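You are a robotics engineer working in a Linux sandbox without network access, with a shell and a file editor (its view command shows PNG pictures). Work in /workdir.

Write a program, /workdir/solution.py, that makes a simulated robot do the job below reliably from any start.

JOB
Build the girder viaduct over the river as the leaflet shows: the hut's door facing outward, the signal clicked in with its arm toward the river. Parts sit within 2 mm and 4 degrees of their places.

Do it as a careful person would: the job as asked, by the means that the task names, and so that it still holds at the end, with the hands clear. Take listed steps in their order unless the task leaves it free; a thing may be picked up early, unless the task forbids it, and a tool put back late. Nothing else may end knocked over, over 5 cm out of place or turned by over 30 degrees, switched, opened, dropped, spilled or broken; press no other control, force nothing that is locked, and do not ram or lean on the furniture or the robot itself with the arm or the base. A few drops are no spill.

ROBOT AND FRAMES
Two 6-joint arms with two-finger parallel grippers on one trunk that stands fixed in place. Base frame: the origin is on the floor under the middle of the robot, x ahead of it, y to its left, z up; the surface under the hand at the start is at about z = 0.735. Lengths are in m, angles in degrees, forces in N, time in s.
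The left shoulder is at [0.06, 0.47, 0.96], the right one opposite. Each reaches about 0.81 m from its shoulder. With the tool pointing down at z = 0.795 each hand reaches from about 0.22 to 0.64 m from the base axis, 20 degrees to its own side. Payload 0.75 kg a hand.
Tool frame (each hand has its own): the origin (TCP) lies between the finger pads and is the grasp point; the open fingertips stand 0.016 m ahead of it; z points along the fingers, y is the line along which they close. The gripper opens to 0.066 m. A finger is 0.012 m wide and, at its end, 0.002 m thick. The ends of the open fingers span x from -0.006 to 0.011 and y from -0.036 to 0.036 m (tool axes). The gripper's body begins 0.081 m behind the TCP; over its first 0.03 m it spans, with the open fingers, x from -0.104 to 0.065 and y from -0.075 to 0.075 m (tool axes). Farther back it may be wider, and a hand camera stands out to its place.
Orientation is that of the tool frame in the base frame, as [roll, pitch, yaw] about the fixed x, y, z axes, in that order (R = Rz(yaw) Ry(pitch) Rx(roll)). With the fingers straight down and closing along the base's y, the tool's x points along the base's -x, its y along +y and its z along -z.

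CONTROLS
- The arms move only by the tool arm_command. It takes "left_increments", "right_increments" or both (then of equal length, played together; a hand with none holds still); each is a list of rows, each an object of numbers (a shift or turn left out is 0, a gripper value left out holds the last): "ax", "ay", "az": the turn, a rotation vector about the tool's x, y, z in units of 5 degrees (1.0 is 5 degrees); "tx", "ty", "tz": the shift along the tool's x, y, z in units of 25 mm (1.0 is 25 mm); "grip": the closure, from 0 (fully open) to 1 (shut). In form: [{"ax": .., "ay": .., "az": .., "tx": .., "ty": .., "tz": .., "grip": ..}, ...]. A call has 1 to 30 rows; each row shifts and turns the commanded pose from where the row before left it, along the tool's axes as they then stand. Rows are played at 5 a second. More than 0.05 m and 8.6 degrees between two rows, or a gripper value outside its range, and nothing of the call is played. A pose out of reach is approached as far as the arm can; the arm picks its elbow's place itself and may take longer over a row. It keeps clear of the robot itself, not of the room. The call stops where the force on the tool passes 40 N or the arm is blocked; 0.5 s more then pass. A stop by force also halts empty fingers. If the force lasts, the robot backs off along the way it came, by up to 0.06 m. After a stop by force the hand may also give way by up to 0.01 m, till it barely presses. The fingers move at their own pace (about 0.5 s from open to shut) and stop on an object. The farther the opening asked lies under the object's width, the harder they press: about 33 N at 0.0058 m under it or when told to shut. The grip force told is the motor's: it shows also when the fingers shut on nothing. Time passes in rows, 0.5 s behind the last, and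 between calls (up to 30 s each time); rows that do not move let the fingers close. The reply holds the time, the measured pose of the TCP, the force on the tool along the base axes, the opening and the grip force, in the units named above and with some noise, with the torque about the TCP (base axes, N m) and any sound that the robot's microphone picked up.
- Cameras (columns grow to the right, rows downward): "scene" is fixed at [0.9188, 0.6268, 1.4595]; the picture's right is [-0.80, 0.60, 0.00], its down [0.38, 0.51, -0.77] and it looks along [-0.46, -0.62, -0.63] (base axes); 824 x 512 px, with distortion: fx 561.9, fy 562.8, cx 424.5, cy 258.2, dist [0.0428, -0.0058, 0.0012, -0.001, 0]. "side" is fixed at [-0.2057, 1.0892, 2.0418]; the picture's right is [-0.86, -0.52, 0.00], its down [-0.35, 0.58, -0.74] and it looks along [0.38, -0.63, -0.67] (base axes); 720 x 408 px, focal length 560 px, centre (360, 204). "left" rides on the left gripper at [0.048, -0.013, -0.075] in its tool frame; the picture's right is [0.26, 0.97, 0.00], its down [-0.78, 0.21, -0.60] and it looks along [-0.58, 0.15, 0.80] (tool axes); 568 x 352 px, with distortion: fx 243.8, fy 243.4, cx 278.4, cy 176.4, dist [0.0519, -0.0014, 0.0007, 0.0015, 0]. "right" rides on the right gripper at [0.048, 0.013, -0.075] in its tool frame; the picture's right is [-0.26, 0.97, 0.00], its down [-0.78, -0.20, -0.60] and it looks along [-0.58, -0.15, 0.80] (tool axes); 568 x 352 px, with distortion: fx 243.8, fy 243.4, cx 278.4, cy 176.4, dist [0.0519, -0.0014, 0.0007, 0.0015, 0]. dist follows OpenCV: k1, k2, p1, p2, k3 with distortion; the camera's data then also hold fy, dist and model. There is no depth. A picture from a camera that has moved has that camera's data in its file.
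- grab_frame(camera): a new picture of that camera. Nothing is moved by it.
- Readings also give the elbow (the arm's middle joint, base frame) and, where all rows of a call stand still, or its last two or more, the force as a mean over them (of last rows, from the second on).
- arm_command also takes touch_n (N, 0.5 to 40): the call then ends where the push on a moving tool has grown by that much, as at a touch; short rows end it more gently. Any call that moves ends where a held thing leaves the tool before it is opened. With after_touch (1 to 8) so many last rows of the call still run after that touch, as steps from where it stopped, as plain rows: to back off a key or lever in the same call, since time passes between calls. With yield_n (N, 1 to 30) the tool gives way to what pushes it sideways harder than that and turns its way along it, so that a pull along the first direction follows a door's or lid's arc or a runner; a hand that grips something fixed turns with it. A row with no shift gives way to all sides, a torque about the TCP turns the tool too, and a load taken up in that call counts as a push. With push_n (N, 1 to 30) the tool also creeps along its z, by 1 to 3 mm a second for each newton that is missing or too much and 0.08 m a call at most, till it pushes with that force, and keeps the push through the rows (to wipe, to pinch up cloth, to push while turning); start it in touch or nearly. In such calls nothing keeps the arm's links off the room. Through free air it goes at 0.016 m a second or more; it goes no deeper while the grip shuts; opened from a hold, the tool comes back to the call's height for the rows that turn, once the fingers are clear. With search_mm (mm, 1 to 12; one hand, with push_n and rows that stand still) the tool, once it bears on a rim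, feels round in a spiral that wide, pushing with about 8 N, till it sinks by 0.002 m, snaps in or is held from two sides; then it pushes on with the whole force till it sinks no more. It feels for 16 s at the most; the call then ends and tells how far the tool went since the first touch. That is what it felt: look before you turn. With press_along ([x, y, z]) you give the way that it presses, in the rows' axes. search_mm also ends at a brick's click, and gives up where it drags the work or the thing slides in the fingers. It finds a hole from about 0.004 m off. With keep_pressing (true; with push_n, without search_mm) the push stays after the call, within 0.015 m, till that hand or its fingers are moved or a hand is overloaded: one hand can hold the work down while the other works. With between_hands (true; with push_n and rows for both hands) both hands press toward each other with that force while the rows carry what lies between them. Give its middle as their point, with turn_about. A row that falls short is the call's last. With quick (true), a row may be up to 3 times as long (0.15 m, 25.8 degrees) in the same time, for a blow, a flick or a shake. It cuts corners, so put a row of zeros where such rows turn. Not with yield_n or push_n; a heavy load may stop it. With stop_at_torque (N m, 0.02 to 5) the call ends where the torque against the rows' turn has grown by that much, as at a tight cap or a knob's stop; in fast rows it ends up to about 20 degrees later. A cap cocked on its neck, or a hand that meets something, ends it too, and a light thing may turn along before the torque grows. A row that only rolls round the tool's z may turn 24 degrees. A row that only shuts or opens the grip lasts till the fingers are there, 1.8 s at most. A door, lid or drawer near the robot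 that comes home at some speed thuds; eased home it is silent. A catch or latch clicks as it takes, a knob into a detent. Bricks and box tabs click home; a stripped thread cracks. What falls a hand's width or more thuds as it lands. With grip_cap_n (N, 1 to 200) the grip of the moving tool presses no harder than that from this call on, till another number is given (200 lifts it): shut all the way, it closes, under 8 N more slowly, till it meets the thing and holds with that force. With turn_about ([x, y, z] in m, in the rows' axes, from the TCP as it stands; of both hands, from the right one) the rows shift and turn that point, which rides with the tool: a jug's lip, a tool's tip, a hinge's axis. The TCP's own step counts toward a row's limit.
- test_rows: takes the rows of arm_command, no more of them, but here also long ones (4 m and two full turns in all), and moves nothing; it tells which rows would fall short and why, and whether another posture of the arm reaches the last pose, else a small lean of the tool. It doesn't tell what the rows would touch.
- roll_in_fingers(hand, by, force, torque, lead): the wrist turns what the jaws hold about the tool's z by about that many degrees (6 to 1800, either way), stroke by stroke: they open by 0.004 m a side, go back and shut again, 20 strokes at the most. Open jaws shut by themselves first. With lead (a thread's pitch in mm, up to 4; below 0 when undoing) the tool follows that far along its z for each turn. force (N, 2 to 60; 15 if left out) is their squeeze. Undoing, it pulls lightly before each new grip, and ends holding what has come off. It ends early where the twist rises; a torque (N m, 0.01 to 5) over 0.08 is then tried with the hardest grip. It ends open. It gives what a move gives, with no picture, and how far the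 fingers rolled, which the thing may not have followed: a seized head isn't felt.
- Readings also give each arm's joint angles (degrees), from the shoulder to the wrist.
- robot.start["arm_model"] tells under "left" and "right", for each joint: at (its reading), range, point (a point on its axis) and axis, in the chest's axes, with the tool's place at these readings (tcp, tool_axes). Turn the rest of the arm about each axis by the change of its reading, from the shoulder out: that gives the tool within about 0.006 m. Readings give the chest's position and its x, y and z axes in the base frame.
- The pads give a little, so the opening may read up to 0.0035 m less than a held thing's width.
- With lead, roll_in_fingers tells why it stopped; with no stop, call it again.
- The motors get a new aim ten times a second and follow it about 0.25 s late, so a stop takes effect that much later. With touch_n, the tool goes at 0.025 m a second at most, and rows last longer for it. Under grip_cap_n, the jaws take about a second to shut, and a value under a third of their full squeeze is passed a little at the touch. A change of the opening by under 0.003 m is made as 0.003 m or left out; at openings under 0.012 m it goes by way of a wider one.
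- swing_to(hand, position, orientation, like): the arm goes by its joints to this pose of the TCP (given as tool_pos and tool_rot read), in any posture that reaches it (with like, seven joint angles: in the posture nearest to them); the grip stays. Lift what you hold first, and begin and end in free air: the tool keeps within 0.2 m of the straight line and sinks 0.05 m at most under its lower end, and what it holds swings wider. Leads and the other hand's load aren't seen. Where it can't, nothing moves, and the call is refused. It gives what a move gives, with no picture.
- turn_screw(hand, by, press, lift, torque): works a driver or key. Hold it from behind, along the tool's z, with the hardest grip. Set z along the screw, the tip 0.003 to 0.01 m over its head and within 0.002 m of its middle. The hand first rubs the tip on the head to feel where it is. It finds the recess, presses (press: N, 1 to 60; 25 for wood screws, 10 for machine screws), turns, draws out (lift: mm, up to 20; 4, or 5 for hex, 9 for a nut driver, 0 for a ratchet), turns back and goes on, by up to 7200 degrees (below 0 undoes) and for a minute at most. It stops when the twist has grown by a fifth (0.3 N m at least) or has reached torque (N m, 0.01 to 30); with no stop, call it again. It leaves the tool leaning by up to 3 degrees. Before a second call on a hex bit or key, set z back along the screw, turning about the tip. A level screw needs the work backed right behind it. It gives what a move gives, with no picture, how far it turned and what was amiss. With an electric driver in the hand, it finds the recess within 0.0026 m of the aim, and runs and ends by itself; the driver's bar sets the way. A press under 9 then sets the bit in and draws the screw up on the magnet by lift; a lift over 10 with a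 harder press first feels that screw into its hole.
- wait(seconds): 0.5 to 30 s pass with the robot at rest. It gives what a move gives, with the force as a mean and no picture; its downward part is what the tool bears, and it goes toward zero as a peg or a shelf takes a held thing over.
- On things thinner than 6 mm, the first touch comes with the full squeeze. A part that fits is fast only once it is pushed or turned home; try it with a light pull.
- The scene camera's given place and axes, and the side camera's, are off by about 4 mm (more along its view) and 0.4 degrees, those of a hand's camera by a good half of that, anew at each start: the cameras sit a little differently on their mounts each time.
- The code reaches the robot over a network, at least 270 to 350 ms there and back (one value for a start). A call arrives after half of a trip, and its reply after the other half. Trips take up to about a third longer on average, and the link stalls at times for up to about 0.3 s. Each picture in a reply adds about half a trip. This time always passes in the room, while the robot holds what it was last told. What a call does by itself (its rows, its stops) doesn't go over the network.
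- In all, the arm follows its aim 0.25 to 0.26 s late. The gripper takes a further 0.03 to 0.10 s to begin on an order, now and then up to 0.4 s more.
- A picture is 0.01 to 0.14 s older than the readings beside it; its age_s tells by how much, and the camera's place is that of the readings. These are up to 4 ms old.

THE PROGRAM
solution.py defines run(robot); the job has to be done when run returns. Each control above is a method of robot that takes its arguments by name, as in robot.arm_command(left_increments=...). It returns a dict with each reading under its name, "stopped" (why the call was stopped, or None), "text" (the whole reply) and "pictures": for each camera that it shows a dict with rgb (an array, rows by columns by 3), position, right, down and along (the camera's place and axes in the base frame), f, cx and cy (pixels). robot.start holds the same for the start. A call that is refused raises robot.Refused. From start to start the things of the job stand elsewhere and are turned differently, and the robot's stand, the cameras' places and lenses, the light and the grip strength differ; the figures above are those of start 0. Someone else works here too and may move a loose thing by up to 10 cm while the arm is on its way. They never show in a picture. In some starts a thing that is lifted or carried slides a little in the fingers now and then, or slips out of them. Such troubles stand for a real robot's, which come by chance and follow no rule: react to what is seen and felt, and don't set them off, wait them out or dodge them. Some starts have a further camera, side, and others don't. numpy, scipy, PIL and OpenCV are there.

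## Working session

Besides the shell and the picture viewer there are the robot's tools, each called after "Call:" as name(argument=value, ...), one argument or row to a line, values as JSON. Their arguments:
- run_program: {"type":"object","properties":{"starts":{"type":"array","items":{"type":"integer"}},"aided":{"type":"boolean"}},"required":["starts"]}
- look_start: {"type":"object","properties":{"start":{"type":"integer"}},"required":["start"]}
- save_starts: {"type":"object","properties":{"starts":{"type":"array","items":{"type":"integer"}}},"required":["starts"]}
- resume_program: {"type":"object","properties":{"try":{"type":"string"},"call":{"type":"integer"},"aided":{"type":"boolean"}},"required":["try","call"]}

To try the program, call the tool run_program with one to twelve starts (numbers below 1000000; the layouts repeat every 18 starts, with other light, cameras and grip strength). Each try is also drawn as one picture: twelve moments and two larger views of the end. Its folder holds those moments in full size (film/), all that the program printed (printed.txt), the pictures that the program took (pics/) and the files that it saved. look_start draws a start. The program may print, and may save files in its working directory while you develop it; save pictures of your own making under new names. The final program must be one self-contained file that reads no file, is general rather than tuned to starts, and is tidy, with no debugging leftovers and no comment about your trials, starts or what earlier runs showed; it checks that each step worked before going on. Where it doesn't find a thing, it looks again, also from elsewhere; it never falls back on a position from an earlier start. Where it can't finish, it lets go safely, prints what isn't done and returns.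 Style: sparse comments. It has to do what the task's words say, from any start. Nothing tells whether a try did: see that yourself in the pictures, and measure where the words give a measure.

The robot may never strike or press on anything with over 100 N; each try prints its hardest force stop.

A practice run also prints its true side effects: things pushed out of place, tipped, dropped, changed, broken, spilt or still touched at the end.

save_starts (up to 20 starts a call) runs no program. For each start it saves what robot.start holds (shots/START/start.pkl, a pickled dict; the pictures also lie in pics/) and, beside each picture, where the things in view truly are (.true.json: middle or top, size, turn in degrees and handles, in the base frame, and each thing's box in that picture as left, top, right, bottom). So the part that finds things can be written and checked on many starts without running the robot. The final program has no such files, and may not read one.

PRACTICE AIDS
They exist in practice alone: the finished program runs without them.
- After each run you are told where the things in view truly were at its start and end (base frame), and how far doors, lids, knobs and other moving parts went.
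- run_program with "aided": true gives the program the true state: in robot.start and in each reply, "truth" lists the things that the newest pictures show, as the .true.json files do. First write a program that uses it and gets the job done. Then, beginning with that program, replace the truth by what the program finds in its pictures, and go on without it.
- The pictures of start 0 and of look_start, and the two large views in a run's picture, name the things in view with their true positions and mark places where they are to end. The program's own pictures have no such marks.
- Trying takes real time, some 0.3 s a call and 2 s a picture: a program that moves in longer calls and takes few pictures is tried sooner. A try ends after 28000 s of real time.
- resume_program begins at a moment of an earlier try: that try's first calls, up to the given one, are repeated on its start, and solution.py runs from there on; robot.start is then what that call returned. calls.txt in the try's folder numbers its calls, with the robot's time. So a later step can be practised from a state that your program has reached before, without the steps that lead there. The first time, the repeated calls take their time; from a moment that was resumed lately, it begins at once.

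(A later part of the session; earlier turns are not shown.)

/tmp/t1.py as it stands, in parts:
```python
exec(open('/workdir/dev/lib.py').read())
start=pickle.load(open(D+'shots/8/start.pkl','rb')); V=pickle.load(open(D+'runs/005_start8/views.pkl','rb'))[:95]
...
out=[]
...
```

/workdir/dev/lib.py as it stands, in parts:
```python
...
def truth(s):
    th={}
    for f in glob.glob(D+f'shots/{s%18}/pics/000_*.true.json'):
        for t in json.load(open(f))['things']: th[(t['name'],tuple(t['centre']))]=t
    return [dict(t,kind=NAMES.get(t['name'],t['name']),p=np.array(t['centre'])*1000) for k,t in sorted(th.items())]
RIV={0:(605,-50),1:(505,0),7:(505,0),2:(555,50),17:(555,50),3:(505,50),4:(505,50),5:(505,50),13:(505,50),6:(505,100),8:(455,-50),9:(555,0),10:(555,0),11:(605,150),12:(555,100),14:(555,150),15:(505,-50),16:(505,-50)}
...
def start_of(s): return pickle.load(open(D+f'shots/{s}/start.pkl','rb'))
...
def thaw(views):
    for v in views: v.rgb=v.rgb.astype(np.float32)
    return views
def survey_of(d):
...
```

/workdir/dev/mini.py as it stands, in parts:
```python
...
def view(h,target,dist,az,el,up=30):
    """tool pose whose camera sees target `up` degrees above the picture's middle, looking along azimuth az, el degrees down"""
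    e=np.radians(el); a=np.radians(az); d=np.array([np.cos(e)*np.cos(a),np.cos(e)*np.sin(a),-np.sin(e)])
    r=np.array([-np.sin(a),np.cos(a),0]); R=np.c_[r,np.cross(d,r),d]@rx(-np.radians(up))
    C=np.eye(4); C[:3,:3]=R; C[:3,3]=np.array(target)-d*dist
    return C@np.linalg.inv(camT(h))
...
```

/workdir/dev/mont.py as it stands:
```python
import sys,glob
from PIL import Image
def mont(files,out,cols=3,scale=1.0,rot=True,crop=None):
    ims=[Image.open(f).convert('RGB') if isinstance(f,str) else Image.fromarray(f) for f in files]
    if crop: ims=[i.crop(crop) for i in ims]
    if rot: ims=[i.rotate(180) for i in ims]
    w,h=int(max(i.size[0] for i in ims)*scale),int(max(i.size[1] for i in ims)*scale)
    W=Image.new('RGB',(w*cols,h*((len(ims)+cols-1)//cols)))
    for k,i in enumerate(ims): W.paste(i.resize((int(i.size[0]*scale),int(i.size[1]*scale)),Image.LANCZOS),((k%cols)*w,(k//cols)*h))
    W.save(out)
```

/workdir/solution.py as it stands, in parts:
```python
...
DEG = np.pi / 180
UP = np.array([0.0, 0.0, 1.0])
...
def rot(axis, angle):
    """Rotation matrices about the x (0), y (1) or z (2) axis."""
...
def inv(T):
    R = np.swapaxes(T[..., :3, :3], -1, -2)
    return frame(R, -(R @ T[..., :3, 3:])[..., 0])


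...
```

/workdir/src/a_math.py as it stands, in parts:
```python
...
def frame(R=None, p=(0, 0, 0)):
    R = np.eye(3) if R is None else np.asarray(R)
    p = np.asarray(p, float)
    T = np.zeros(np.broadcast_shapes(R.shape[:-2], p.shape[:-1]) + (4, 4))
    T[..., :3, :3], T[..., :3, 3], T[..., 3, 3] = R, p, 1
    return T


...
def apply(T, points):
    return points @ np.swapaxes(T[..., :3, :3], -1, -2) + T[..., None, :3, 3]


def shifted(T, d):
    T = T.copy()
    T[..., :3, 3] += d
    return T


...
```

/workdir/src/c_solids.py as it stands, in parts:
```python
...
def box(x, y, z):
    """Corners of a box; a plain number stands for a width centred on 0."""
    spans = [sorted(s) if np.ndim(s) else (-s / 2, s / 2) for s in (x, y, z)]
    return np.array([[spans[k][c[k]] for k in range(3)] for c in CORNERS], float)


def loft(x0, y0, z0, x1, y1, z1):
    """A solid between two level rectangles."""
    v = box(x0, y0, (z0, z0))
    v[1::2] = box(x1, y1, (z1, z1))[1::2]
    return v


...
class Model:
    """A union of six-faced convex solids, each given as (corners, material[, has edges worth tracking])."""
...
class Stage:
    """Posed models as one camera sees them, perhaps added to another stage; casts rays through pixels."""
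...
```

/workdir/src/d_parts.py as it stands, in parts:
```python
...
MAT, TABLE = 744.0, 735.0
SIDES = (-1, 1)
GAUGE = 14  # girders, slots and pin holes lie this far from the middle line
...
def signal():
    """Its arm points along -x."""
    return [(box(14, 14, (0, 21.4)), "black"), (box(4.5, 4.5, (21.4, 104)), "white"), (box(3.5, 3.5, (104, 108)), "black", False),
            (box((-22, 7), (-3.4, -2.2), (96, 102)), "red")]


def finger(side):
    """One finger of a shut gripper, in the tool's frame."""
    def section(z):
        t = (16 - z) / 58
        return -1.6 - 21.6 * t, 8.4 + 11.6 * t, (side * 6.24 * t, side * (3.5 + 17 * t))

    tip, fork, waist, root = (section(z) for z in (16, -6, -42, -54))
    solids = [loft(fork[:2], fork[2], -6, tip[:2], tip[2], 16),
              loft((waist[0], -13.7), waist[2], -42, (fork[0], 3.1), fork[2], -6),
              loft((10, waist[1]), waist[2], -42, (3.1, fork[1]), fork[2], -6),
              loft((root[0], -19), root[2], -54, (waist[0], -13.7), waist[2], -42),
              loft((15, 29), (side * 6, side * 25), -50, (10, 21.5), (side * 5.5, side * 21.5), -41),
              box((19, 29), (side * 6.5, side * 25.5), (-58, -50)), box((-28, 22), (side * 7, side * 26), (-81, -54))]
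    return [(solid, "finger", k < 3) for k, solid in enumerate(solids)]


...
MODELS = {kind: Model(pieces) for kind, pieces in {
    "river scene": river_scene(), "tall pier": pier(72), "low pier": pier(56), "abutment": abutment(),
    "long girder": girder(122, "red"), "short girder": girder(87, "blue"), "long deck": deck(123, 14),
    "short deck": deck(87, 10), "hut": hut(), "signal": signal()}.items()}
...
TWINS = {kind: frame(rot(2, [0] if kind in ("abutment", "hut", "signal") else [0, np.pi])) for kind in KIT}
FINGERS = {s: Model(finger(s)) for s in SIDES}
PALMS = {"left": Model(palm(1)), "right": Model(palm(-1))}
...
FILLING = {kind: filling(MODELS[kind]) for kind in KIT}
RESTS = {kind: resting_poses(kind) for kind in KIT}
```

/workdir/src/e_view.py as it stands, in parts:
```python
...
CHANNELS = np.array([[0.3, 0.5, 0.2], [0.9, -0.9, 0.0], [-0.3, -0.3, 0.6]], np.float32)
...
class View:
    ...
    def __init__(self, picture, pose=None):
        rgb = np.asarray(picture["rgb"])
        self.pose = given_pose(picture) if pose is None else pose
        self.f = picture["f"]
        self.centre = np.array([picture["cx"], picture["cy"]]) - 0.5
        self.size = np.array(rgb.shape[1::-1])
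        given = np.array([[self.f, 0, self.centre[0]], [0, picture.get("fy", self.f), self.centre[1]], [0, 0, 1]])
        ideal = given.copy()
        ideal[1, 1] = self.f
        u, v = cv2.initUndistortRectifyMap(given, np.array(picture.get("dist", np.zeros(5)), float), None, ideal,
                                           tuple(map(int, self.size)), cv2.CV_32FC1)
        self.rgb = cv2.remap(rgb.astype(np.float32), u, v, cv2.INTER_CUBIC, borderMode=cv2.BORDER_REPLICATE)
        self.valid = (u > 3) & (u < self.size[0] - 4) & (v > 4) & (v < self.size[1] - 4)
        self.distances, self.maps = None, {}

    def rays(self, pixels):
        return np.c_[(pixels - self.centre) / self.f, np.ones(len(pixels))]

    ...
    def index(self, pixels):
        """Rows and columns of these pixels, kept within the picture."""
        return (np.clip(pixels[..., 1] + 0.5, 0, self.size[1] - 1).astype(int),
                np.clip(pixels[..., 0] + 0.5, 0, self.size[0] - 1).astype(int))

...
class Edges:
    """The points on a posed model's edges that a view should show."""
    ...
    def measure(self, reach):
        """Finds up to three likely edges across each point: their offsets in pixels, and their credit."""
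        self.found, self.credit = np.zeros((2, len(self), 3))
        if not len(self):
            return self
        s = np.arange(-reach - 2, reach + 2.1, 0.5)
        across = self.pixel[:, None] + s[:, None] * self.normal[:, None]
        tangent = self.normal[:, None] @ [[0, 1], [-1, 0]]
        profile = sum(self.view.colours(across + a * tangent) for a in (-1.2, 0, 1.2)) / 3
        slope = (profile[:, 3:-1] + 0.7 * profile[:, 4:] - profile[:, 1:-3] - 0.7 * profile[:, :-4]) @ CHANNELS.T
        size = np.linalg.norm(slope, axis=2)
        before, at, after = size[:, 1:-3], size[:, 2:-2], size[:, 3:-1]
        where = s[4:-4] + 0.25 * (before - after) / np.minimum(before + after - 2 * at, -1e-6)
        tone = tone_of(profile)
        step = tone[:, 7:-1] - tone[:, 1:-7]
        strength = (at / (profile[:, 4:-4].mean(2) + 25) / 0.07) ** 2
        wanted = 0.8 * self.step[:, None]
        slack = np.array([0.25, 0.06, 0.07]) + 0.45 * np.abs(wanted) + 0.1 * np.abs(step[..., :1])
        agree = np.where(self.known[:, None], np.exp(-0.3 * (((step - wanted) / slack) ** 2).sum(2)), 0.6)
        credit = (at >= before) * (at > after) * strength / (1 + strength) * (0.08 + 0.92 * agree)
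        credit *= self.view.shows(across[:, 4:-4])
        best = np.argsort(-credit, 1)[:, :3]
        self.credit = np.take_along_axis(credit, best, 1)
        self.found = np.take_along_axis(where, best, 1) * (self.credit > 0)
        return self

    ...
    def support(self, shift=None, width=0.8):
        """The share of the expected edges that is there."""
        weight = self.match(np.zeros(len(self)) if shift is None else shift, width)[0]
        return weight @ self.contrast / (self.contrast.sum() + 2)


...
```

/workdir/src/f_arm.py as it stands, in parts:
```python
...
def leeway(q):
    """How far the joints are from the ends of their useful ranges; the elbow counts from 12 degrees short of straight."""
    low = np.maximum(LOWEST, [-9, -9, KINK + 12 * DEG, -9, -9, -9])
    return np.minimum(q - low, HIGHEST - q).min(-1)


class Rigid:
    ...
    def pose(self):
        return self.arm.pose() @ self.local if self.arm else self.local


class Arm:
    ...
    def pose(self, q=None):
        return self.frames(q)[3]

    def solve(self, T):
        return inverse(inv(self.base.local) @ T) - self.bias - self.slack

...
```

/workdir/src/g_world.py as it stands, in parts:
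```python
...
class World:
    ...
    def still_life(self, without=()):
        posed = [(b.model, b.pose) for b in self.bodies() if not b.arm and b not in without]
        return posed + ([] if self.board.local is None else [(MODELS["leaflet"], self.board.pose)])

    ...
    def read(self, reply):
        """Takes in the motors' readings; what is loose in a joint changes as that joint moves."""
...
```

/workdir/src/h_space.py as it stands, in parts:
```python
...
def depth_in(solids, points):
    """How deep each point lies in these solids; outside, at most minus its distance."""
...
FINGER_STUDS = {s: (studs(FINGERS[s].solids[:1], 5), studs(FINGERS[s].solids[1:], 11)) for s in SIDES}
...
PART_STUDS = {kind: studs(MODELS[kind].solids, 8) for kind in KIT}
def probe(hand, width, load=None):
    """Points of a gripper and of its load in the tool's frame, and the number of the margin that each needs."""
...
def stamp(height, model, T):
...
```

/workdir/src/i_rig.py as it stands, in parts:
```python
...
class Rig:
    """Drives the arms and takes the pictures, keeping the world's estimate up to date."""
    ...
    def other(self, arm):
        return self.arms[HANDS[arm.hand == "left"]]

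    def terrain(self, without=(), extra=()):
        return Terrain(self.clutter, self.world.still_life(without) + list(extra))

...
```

View /tmp/a.png

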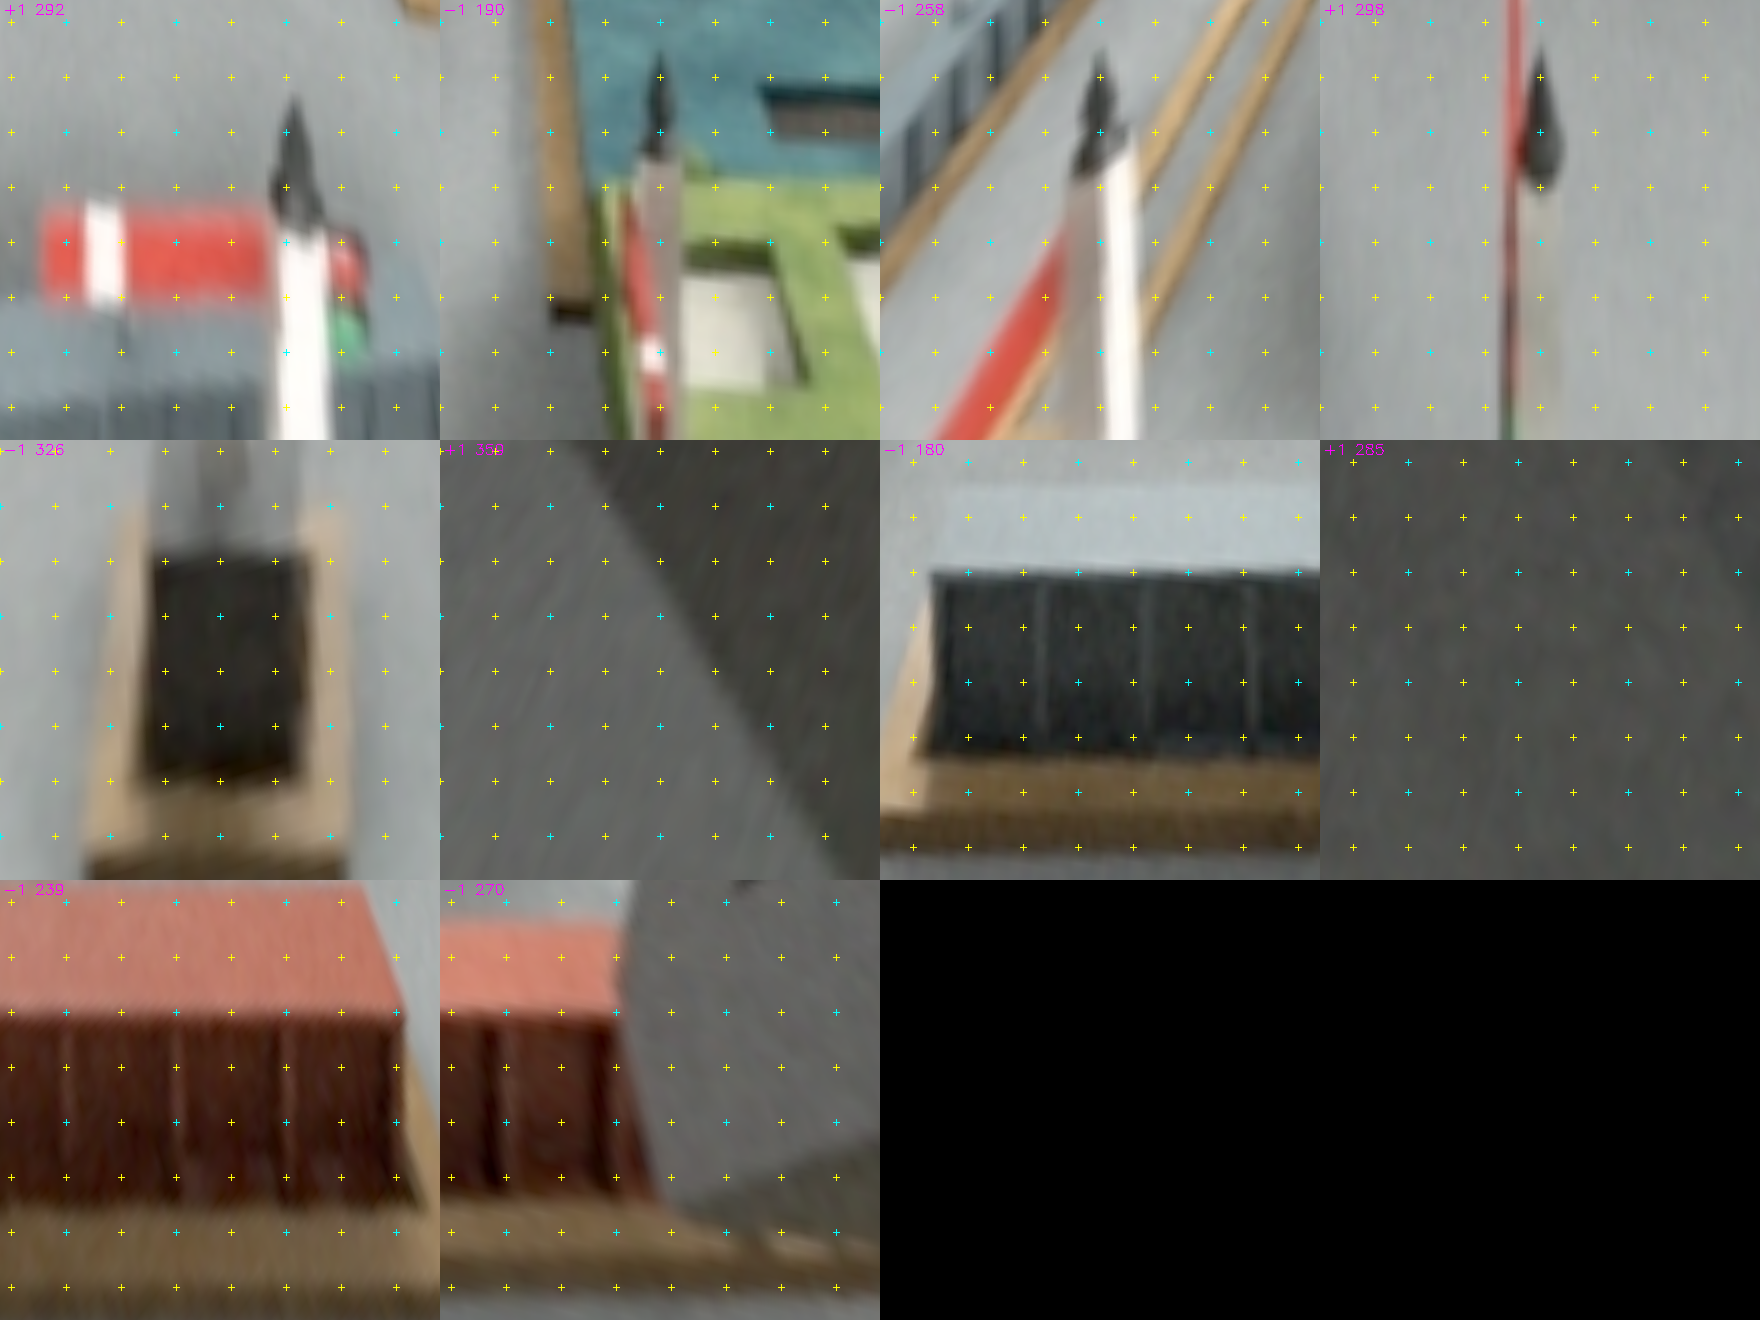

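```bash
cd /workdir; python - <<'E'
p='/workdir/src/d_parts.py'; s=open(p).read()
old=s[s.index('    return [(box(14, 14, (0, 21.4))'):s.index("def finger(")]
s=s.replace(old,'''    return [(box(14, 14, (0, 20.5)), "black"), (loft(5, 5, 20.5, 3.6, 3.6, 108), "white"),
            (loft(3.2, 3.2, 108, 0.2, 0.2, 118), "black"), (box((-22.3, 7), (-3.5, -2), (96, 102)), "red"),
            (box((-18.2, -15), (-3.6, -1.9), (95.9, 102.1)), "white")]


''')
open(p,'w').write(s)
p='/workdir/src/e_view.py'; s=open(p).read()
s=s.replace('''        self.distances, self.maps = None, {}
''','''        self.grain = np.median(np.linalg.norm((self.rgb[::4, 2::2] - self.rgb[::4, :-2:2]) @ CHANNELS.T, axis=2))
        self.distances, self.maps = None, {}
''')
s=s.replace("strength = (at / (profile[:, 4:-4].mean(2) + 25) / 0.07) ** 2","strength = (at / np.hypot(0.05 * (profile[:, 4:-4].mean(2) + 25), 2.2 * self.view.grain)) ** 3")
open(p,'w').write(s)
E
python - <<'E'
s=open('/workdir/dev/lib.py').read()
s=s.replace("    for v in views: v.rgb=v.rgb.astype(np.float32)\n","    for v in views: v.rgb=v.rgb.astype(np.float32); v.grain=np.median(np.linalg.norm((v.rgb[::4, 2::2] - v.rgb[::4, :-2:2]) @ CHANNELS.T, axis=2))\n")
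open('/workdir/dev/lib.py','w').write(s)
E
cat > /tmp/t5.py <<'E'
exec(open('/workdir/dev/lib.py').read())
for s in (0,3,6,11):
    w,V=survey_of(D+f'runs/010_start{s}'); out=[]
    for v in V[1:14:4]:
        r=[]
        for px,d in (((90,300),90),((284,90),140)):
            T=frame(rot(2,.4),apply(v.pose,v.rays(np.array([px],float))*d)[0]-15*UP); m=MODELS['hut']
            r.append(Edges(Stage(v,[(m,T)]),m,T).measure(2.5).support())
        st=Stage(v,w.still_life()+v.arms)
        out.append([v.grain,*r,Edges(st,w.river.model,w.river.pose).measure(2.5).support()])
    print(np.array(out).ravel())
E
python /tmp/t5.py;  python /tmp/t1.py | tail -24 | cut -c1-170
```

```text
[1.71 0.12 0.13 0.68 1.84 0.11 0.21 0.76 3.   0.15 0.23 0.73 2.84 0.16 0.24 0.77]
[2.24 0.2  0.05 0.75 2.17 0.27 0.39 0.75 3.66 0.19 0.28 0.79 3.91 0.19 0.37 0.8 ]
[1.55 0.18 0.11 0.77 1.78 0.24 0.25 0.79 1.58 0.14 0.21 0.8  1.81 0.1  0.09 0.72]
[3.66 0.21 0.29 0.74 3.69 0.16 0.28 0.77 2.56 0.17 0.33 0.74 2.5  0.12 0.24 0.78]
90 riverRM 0.76 inn [ 0.12 -0.08  0.23 -0.   -0.01 -0.  ] sd [0.19 0.24 0.27 0.1 ] vs ba [-0.07 -0.19  0.16] 0.12 []
91 riverRM 0.76 inn [-0.12  0.08 -0.05 -0.02  0.03 -0.09] sd [0.24 0.23 0.3  0.11] vs ba [-0.31  0.18  0.36] 0.24 []
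92 riverRM 0.76 inn [ 0.11 -0.07  0.04  0.02  0.   -0.01] sd [0.27 0.23 0.29 0.1 ] vs ba [-0.03  0.09  0.27] 0.28 []
93 riverRM 0.78 inn [-0.04  0.15  0.    0.03 -0.01  0.02] sd [0.21 0.2  0.32 0.1 ] vs ba [0.24 0.2  0.16] 0.19 []
94 riverRM 0.78 inn [ 0.03  0.11 -0.08 -0.01 -0.04 -0.  ] sd [0.17 0.21 0.21 0.1 ] vs ba [ 0.26  1.6  -2.79] 0.15 []
river scene [455. -50. 744.] [  0.  -0. -90.] 0.0
board [455.05 -49.97 743.97] [ -0.   0. -90.] 0.09
tall pier [475.11 296.31 744.11] [   0.08    0.08 -112.93] 0.21
low pier [576.35 294.24 743.88] [  0.1   -0.18 -16.1 ] 0.22
abutment [ 585.2  -300.01  743.96] [-0.22 -0.15 77.01] 0.18
abutment [ 366.1  -407.1   744.06] [  0.01  -0.1  -97.74] 0.17
long girder [294.95 -50.06 743.68] [ -0.37   0.26 -89.96] 0.18
long girder [342.93 -50.04 743.79] [ -0.39   0.35 -89.99] 0.18
short girder [294.93  89.99 743.64] [ -0.25   0.21 -89.94] 0.2
short girder [ 294.99 -190.06  743.82] [ -0.34   0.22 -89.98] 0.16
short girder [347.87 198.08 744.15] [ -0.12   0.09 -93.45] 0.21
short girder [ 343.09 -190.04  743.88] [  0.04  -0.07 -90.04] 0.13
long deck [265.8  294.12 744.07] [  0.09   0.16 -90.71] 0.22
short deck [ 322.07 -296.9   744.14] [ 0.03  0.11 82.99] 0.13
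short deck [ 540.24 -411.94  743.94] [-0.    0.03 81.51] 0.18
hut [385.05 308.24 743.98] [ -0.09  -0.11 132.04] 0.22
signal [390.09 190.   743.96] [ -0.18   0.11 -90.44] 0.25
[ 0.82 -0.   -0.39 -2.6  -2.15 -1.94] [ 50.59 471.95 959.89] [-0.04  0.24  0.01] [ 48.29 -12.96 -74.86]
[-0.88  0.59 -0.04  2.75 -1.24 -6.61] [  55.34 -472.07  960.31] [ 0.2  -0.52 -0.01] [ 49.37  14.8  -78.82]
```

```bash
cd /workdir; python - <<'E'
p='/workdir/src/d_parts.py'; s=open(p).read()
s=s.replace('''FINGERS = {''','''HOLDS = {  # the axis along which the fingers close, the width there, and the points to pinch
    "abutment": [(1, 52, [(-6, 0, 56), (-6, 0, 44), (-8, 0, 30), (8, 0, 33), (0, 0, 16)]),
                 (0, 26, [(-6, y, 56) for y in (-13, 0, 13)]), (0, 38, [(0, y, z) for y in (-15, 15) for z in (16, 30)])],
    "hut": [(0, 30, [(0, 0, 21), (0, 0, 10)]), (1, 20, [(x, 0, z) for x in (-7, 0, 7) for z in (10, 21)])],
    "signal": [(axis, 14, [(0, 0, 13.5)]) for axis in (0, 1)] + [(axis, 4.5, [(0, 0, z) for z in (34, 58, 82)]) for axis in (0, 1)],
}
for name, top in (("tall pier", 72), ("low pier", 56)):
    HOLDS[name] = [(0, 28, [(0, 0, top - 7)]), (1, 52, [(0, 0, top - 6.5)]), (1, 43.8, [(0, 0, 18)]),
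                   (0, 19.5, [(0, y, z) for y in (-11, 11) for z in (18, top - 26)])]
for name, xs in (("long", (-50, -36, -24, -12, 0, 12, 24, 36, 50)), ("short", (-33, -22, -11, 0, 11, 22, 33))):
    HOLDS[name + " girder"] = [(1, 8, [(x, 0, 11) for x in xs]), (2, 20, [(x, 0, 10) for x in xs if abs(x) > 20])]
    HOLDS[name + " deck"] = [(1, 44, [(x, 0, 5.5) for x in xs])]
LEAFLET = [(kind, frame(rot(2, turn * DEG), place)) for kind, place, turn in [
    ("tall pier", (-62, 0, 4), 0), ("low pier", (62, 0, 20), 0), ("abutment", (-158, 0, 30), 0), ("abutment", (158, 0, 30), 180),
    *[("long girder", (0, v, 70), 0) for v in (GAUGE, -GAUGE)],
    *[("short girder", (u, v, 70), 0) for u in (-106.8, 106.8) for v in (GAUGE, -GAUGE)],
    ("long deck", (0, 0, 90), 0), ("short deck", (-106.8, 0, 90), 0), ("short deck", (106.8, 0, 90), 0),
    ("hut", (-158, -47, 30), 0), ("signal", (158, -47, 30), 0)]]
FINGERS = {''',1)
open(p,'w').write(s)
E
cat > src/k_plan.py <<'E'


# ---------------------------------------------------------------- planning

PINCH = np.array([3.4, 0, 15.0])  # where the fingers bear on a part, in the tool's frame
RUN_UP = 36.0
GAPS = (7.0, 4.0)  # between an open finger and the part
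GRASPS = {}


def backed(T, distance):
    return shifted(T, -distance * T[..., :3, 2])


def gripper_solids(hand, width):
    return np.concatenate([FINGERS[s].solids + (0, s * width / 2, 0) for s in SIDES] + [PALMS[hand].solids])


def grasps(kind):
    """Poses of the tool on a part that hold it and can be backed out of, with their widths and costs."""
    if kind not in GRASPS:
        centre, found = FILLING[kind].mean(0), []
        bulk = MODELS[kind].solids[np.ptp(MODELS[kind].solids, axis=1).min(1) > 1.4]
        for axis, width, points in HOLDS[kind]:
            angle, roll, k = np.array(list(itertools.product(range(0, 360, 10), (0, -4, 4, -8, 8), range(len(points))))).T
            R = np.roll(np.eye(3), axis - 1, 0) @ rot(1, angle * DEG) @ rot(0, roll * DEG)
            R, roll, pinch = np.r_[R, R @ rot(2, np.pi)], np.tile(roll, 2), np.array(points, float)[np.tile(k, 2)]
            G = frame(R, pinch - R @ PINCH)
            for back, opening, depth in ((0, width, 1.3), (12, width + 8, -1), (24, width + 8, -1)):
                tips = np.concatenate([FINGER_STUDS[s][0][::2] + (0, s * opening / 2, 0) for s in SIDES])
                marks = PART_STUDS[kind][::1 + len(PART_STUDS[kind]) // 130]
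                free = (depth_in(bulk, apply(backed(G, back), tips)).max(1) < depth) & (
                    depth_in(gripper_solids("left", opening), apply(inv(backed(G, back)), marks)).max(1) < depth)
                G, roll, pinch = G[free], roll[free], pinch[free]
            lever = np.linalg.norm((pinch - centre) * (1, 1, 0.3), axis=1)
            found.append((G, np.full(len(G), width), (lever / 22) ** 2 + np.abs(roll) / 1.5 + (width > 50), roll == 0))
        GRASPS[kind] = [np.concatenate(column) for column in zip(*found)]
    return GRASPS[kind]


def strain(arm, T):
    """The cost of taking these tool poses, by how near the joints come to their limits."""
    q = arm.solve(T)
    room = leeway(q) / DEG
    return np.where(room > 1, 3 * np.maximum(1 - room / 18, 0) ** 2 + (q[..., 3] / 1.5) ** 2, np.inf)


def access(arm, T, widths, terrain, rise):
    """The cost of reaching into these tool poses and of lifting from them, and the gap that the open fingers can have."""
    cost = np.max([strain(arm, U) for U in (T, backed(T, RUN_UP), shifted(T, rise * UP))], 0)
    gap = np.full(len(T), GAPS[0])
    for width in np.unique(widths):
        k = np.nonzero(np.isfinite(cost) & (widths == width))[0]

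        def free(k, spare, extra):
            points, levels = probe(arm.hand, width + 2 * spare)
            ok = np.ones(len(k), bool)
            for back, more in ((0, 0), (0.4 * RUN_UP, 0), (RUN_UP, 1)):
                ok[ok] = terrain.room(backed(T[k[ok]], back), points, levels + np.where(levels, extra, 0) + more) > 0
            return ok

        tight = k[~free(k, GAPS[0], 0)]
        gap[tight] = GAPS[1]
        cost[tight] += np.where(free(tight, GAPS[1], 0), 4, np.inf)
        k = np.setdiff1d(k, tight)
        for extra, price in ((1, 2), (2, 0.7)):
            ok = free(k, GAPS[0], extra)
            cost[k[~ok]] += price
            k = k[ok]
    return cost, gap


class Plan:
    """The cheapest way to take a part from where it is to a goal, passing it from hand to hand as often as needed."""

    def __init__(self, rig, body, goal, terrain, banned=()):
        self.rig, self.body, self.terrain = rig, body, terrain
        self.poses, self.widths, costs, self.square = grasps(body.kind)
        if body.arm:
            self.poses, self.widths = np.r_[self.poses, [inv(body.local)]], np.r_[self.widths, body.arm.width + 1]
            costs, self.square = np.r_[costs, 0], np.r_[self.square, False]
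        self.goals, self.air = goal @ TWINS[body.kind], None
        picks, self.gaps, ends = {}, {}, {}
        for arm in rig.arms.values():
            ends[arm] = np.array([access(arm, T @ self.poses, self.widths, terrain, 16)[0] + costs for T in self.goals])
            if body.arm:
                picks[arm] = np.r_[np.full(len(costs) - 1, np.inf), 0 if arm is body.arm else np.inf]
            else:
                picks[arm], self.gaps[arm] = access(arm, body.pose @ self.poses, self.widths, terrain, 16)
                picks[arm] += 0.3 * costs + 2.5 * sum(arm is a and np.abs(self.poses - G).max((1, 2)) < 0.4 for a, G in banned)
        self.cost, self.legs, self.goal = np.inf, [], None
        layer = {arm: (picks[arm], [[(arm, k, None)] for k in range(len(costs))]) for arm in picks}
        for passes in range(4):
            for arm, (so_far, legs) in layer.items():
                total = so_far + ends[arm]
                twin, k = np.unravel_index(total.argmin(), total.shape)
                if total[twin, k] < self.cost:
                    self.cost, self.legs, self.goal = total[twin, k], legs[k], self.goals[twin]
            if self.cost < 9 * (passes + 1) + 3 or passes == 3 or not any(np.isfinite(e).any() for e in ends.values()):
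                break
            layer = {rig.other(arm): self.passed(arm, *state, np.isfinite(ends[rig.other(arm)]).any(0), costs)
                     for arm, state in layer.items()}

    def meetings(self):
        """Poses of the part between the two shoulders at which it could change hands."""
        front = self.rig.world.board.pose[0, 3] - 150
        places = [(x, y, MAT + z) for x, y, z in ((front, 0, 100), (front, -90, 120), (front, 90, 120), (min(front, 380), 0, 170))]
        R = Rotation.random(900, random_state=1).as_matrix()
        air = frame(R, np.tile(places, (225, 1)) - R @ MODELS[self.body.kind].middle)
        return air[self.terrain.room(air, PART_STUDS[self.body.kind], np.array(4)) > 0]

    def aloft(self, arm, k):
        """For each meeting and each of these grasps, the cost of holding the part there."""
        T = self.air[:, None] @ self.poses[k]
        cost = np.maximum(strain(arm, T), strain(arm, backed(T, RUN_UP))) + 0.01 * (self.air[:, None, 2, 3] - MAT)
        bulk = PALMS[arm.hand].solids.reshape(-1, 3)
        ok = np.isfinite(cost)
        cost[ok] += np.where(self.terrain.room(backed(T[ok], 15), bulk, np.array(4)) > 0, 0, np.inf)
        return np.float32(cost)

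    def passed(self, giver, so_far, legs, wanted, costs):
        """The cost of each grasp of the other hand after one more pass, and the legs that lead to it."""
        taker = self.rig.other(giver)
        best, ways = np.full(len(so_far), np.inf), [None] * len(so_far)
        sources = []
        for k in np.argsort(so_far)[:min(600, np.isfinite(so_far).sum())]:
            apart = np.abs((self.poses[sources] - self.poses[k])[:, :3] * (1, 1, 1, 0.03)).max((1, 2), initial=0)
            if len(sources) < 36 and (apart > 0.3).all():
                sources.append(k)
        if not sources:
            return best, ways
        self.air = self.meetings() if self.air is None else self.air
        takes = np.nonzero(self.square | wanted & (costs < 8))[0]
        taking, giving = self.aloft(taker, takes), self.aloft(giver, np.array(sources))
        for k, give in zip(sources, giving.T):
            both = taking + give[:, None]
            total = so_far[k] + 9 + both.min(0) + 0.3 * costs[takes]
            n = np.nonzero((total < best[takes]) & (self.poses[takes, :3, 2] @ self.poses[k, :3, 2] < 0.2))[0]
            apart = self.apart(giver, k, takes[n])
            total[n] += np.where(apart > 5, 0.3 * np.maximum(14 - apart, 0), np.inf)
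            for i in n[total[n] < best[takes[n]]]:
                best[takes[i]], ways[takes[i]] = total[i], legs[k] + [(taker, takes[i], self.air[both[:, i].argmin()])]
        return best, ways

    def apart(self, giver, k, takes):
        """The least distance between the grippers when a part goes from one of these grasps to the others."""
        least = np.full(len(takes), 99.0)
        for width in np.unique(self.widths[takes]):
            for giving, taking in ((0, 2 * GAPS[0]), (2 * GAPS[0], 0)):
                n = np.nonzero((self.widths[takes] == width) & (least > 5))[0]
                points = apply(inv(self.poses[k]) @ self.poses[takes[n]], probe(self.rig.other(giver).hand, width + taking)[0][::4])
                solids = gripper_solids(giver.hand, self.widths[k] + giving)
                near = ((points > solids.min((0, 1)) - 15) & (points < solids.max((0, 1)) + 15)).all(2)
                distance = np.full(near.shape, 99.0)
                distance[near] = -depth_in(solids, points[near])
                least[n] = np.minimum(least[n], distance.min(1))
        return least
E
cat > dev/dry.py <<'E'
exec(open('/workdir/dev/lib.py').read())
class Rb: pass
def setup(s):
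    r=Rb(); r.start=start_of(s); rig=Rig(r); w=rig.world
    R=frame(rot(2,-np.pi/2),(*RIV[s],744)); w.river.local=R; w.board.local=R
    stamp(rig.clutter,Model([(box((440,640),(-160,40),(-9,55)),'finger',False)]),R)
    for t in truth(s):
        b=next((b for b in w.parts if b.kind==t['kind'] and b.local is None),None)
        if not b: continue
        yaw=(t['yaw']+(180 if b.kind=='abutment' else 0))*DEG
        if t['tilt']>30:
            up=(1,0,0); Rr=[T for T,a in RESTS[b.kind] if abs(T[2,0])>.9][0][:3,:3]
            # long axis (part z) horizontal, pointing away from the mat
            Rr=rot(2,yaw if b.kind!='hut' else yaw)@Rr
            y=Rr[:,1]; Rr=rot(2,yaw+np.pi/2-np.arctan2(y[1],y[0]))@Rr
        else: Rr=rot(2,yaw)
        b.local=frame(Rr,t['p']-Rr@(b.model.middle-(0,0,5 if b.kind=='signal' else 0)))
    return rig
def describe(p):
    out=[]
    for arm,k,air in p.legs:
        G=p.poses[k]; c=apply(G,PINCH[None])[0]
        out.append('%s w%.0f c%s'%(arm.hand[0].upper(),p.widths[k],np.round(c).astype(int).tolist())+('' if p.square[k] else ' roll'))
    if p.legs:
        T=p.goal@G; out.append('tilt %.0f cam%+.0f lee %.0f'%(np.arccos(-T[2,2])/DEG,48*T[2,0],leeway(arm.solve(T))/DEG))
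    return ' > '.join(out)
if __name__=='__main__':
  for s in map(int,sys.argv[1:]):
    rig=setup(s); w=rig.world; t0=time.time(); row=[]
    for kind,place in LEAFLET:
        goal=w.river.pose@place; t=time.time()
        C=[b for b in w.parts if b.kind==kind and b.place is None and b.local is not None]
        if not C: print(s,'no',kind); continue
        C.sort(key=lambda b:-(inv(w.river.pose)@b.pose)[0,3]*np.sign(place[0,3]))
        for b in C:
            p=Plan(rig,b,goal,rig.terrain([b]))
            if np.isfinite(p.cost): break
        row.append('%d:%.0f'%(len(p.legs),p.cost))
        if os.environ.get('V') or not np.isfinite(p.cost): print(s,kind,place[:2,3],'from',(inv(w.river.pose)@b.pose)[:3,3].round(),'%.1f'%p.cost,describe(p),'%.1fs'%(time.time()-t),flush=True)
        b.local,b.place=goal,place
    print(s,' '.join(row),'%.0fs'%(time.time()-t0),flush=True)
E
export OMP_NUM_THREADS=1 OPENBLAS_NUM_THREADS=1; (V=1 python dev/dry.py 0 >/tmp/o1 2>&1 & V=1 python dev/dry.py 3 >/tmp/o2 2>&1; wait); cat /tmp/o1 /tmp/o2
```

```text
0 tall pier [-62.   0.] from [-475. -103.    2.] 21.4 L w44 c[0, 0, 18] > R w28 c[0, 0, 65] roll > tilt 50 cam+37 lee 1 3.7s
0 low pier [62.  0.] from [-367.    3.    0.] 12.4 L w28 c[0, 0, 49] > R w20 c[0, -11, 18] > tilt 50 cam-37 lee 17 2.1s
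0 abutment [-158.    0.] from [240.  30.   0.] 18.2 R w52 c[-6, 0, 56] > L w38 c[0, -15, 30] > tilt 80 cam-47 lee 11 4.0s
0 abutment [158.   0.] from [352. -33.   0.] 0.2 R w26 c[-6, 0, 56] > tilt 10 cam+8 lee 17 0.2s
0 long girder [ 0. 14.] from [  -0. -160.    0.] 11.5 R w8 c[36, 0, 11] roll > tilt 40 cam-31 lee 1 2.2s
0 long girder [  0. -14.] from [  -0. -112.    0.] 7.2 R w8 c[12, 0, 11] > tilt 40 cam-31 lee 2 0.2s
0 short girder [-106.8   14. ] from [-288. -103.    0.] 12.1 L w8 c[0, 0, 11] roll > tilt 41 cam-31 lee 1 4.2s
0 short girder [-106.8  -14. ] from [-101. -203.    0.] 6.7 L w8 c[-11, 0, 11] > tilt 40 cam-31 lee 4 0.3s
0 short girder [106.8  14. ] from [ 105. -186.    0.] 2.4 R w8 c[0, 0, 11] > tilt 30 cam-24 lee 3 0.3s
0 short girder [106.8 -14. ] from [285. 116.   0.] inf  0.1s
0 long deck [0. 0.] from [-293. -163.    0.] 17.8 L w44 c[0, 0, 6] > R w44 c[24, 0, 6] > tilt 50 cam-37 lee 3 3.2s
0 short deck [-106.8    0. ] from [ 278. -133.    0.] 16.0 R w44 c[0, 0, 5] > L w44 c[-22, 0, 6] > tilt 60 cam-42 lee 4 3.6s
0 short deck [106.8   0. ] from [ 362. -161.    0.] 1.3 R w44 c[0, 0, 6] > tilt 30 cam+24 lee 11 0.1s
0 hut [-158.  -47.] from [-262.  121.   -0.] 28.6 L w20 c[-7, 0, 21] > R w20 c[7, 0, 10] > L w30 c[0, 0, 21] > tilt 40 cam-31 lee 22 3.8s
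0 signal [158. -47.] from [-240.  -65.    0.] 12.0 L w14 c[0, 0, 13] > R w4 c[0, 0, 82] > tilt 40 cam+31 lee 28 3.1s
0 2:21 2:12 2:18 1:0 1:12 1:7 1:12 1:7 1:2 0:inf 2:18 2:16 1:1 3:29 2:12 31s
3 tall pier [-62.   0.] from [-228. -176.    0.] 0.2 L w28 c[0, 0, 65] > tilt 10 cam-8 lee 21 1.2s
3 low pier [62.  0.] from [-228.   65.    0.] 1.9 L w28 c[0, 0, 49] > tilt 40 cam-31 lee 10 1.1s
3 abutment [-158.    0.] from [308. 124.   0.] 15.0 R w26 c[-6, 13, 56] roll > L w26 c[-6, -13, 56] > tilt 50 cam+37 lee 17 5.5s
3 abutment [158.   0.] from [349.  28.   0.] 0.2 R w26 c[-6, 0, 56] > tilt 0 cam+0 lee 17 0.3s
3 long girder [ 0. 14.] from [  -0. -160.    0.] 0.3 L w8 c[0, 0, 11] > tilt 20 cam+16 lee 14 2.4s
3 long girder [  0. -14.] from [-124.   91.    0.] 5.0 L w8 c[24, 0, 11] > tilt 20 cam+16 lee 23 0.3s
3 short girder [-106.8   14. ] from [-265. -142.    0.] 0.7 L w8 c[0, 0, 11] > tilt 0 cam-0 lee 19 2.3s
3 short girder [-106.8  -14. ] from [-137. -197.    0.] 0.7 L w8 c[0, 0, 11] > tilt 0 cam-0 lee 25 0.3s
3 short girder [106.8  14. ] from [ 140. -160.    0.] 0.2 R w8 c[0, 0, 11] > tilt 20 cam+16 lee 15 0.3s
3 short girder [106.8 -14. ] from [ 140. -112.    0.] 1.5 R w8 c[0, 0, 11] > tilt 10 cam+8 lee 16 0.3s
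3 long deck [0. 0.] from [-416.  -67.   -4.] 0.0 L w44 c[0, 0, 6] > tilt 20 cam+16 lee 18 1.8s
3 short deck [-106.8    0. ] from [ 261. -115.    0.] 37.9 R w44 c[-22, 0, 6] > L w44 c[11, 0, 6] > R w44 c[-11, 0, 6] > L w44 c[11, 0, 5] > tilt 50 cam+37 lee 31 8.5s
3 short deck [106.8   0. ] from [ 371. -144.    0.] 0.0 R w44 c[0, 0, 5] > tilt 20 cam+16 lee 19 0.2s
3 hut [-158.  -47.] from [ -59. -201.   -0.] 0.1 L w30 c[0, 0, 21] > tilt 20 cam+16 lee 19 1.0s
3 signal [158. -47.] from [-240.  -65.    0.] 2.4 L w4 c[0, 0, 82] > tilt 40 cam+31 lee 7 1.2s
3 1:0 1:2 2:15 1:0 1:0 1:5 1:1 1:1 1:0 1:1 1:0 4:38 1:0 1:0 1:2 27s
```

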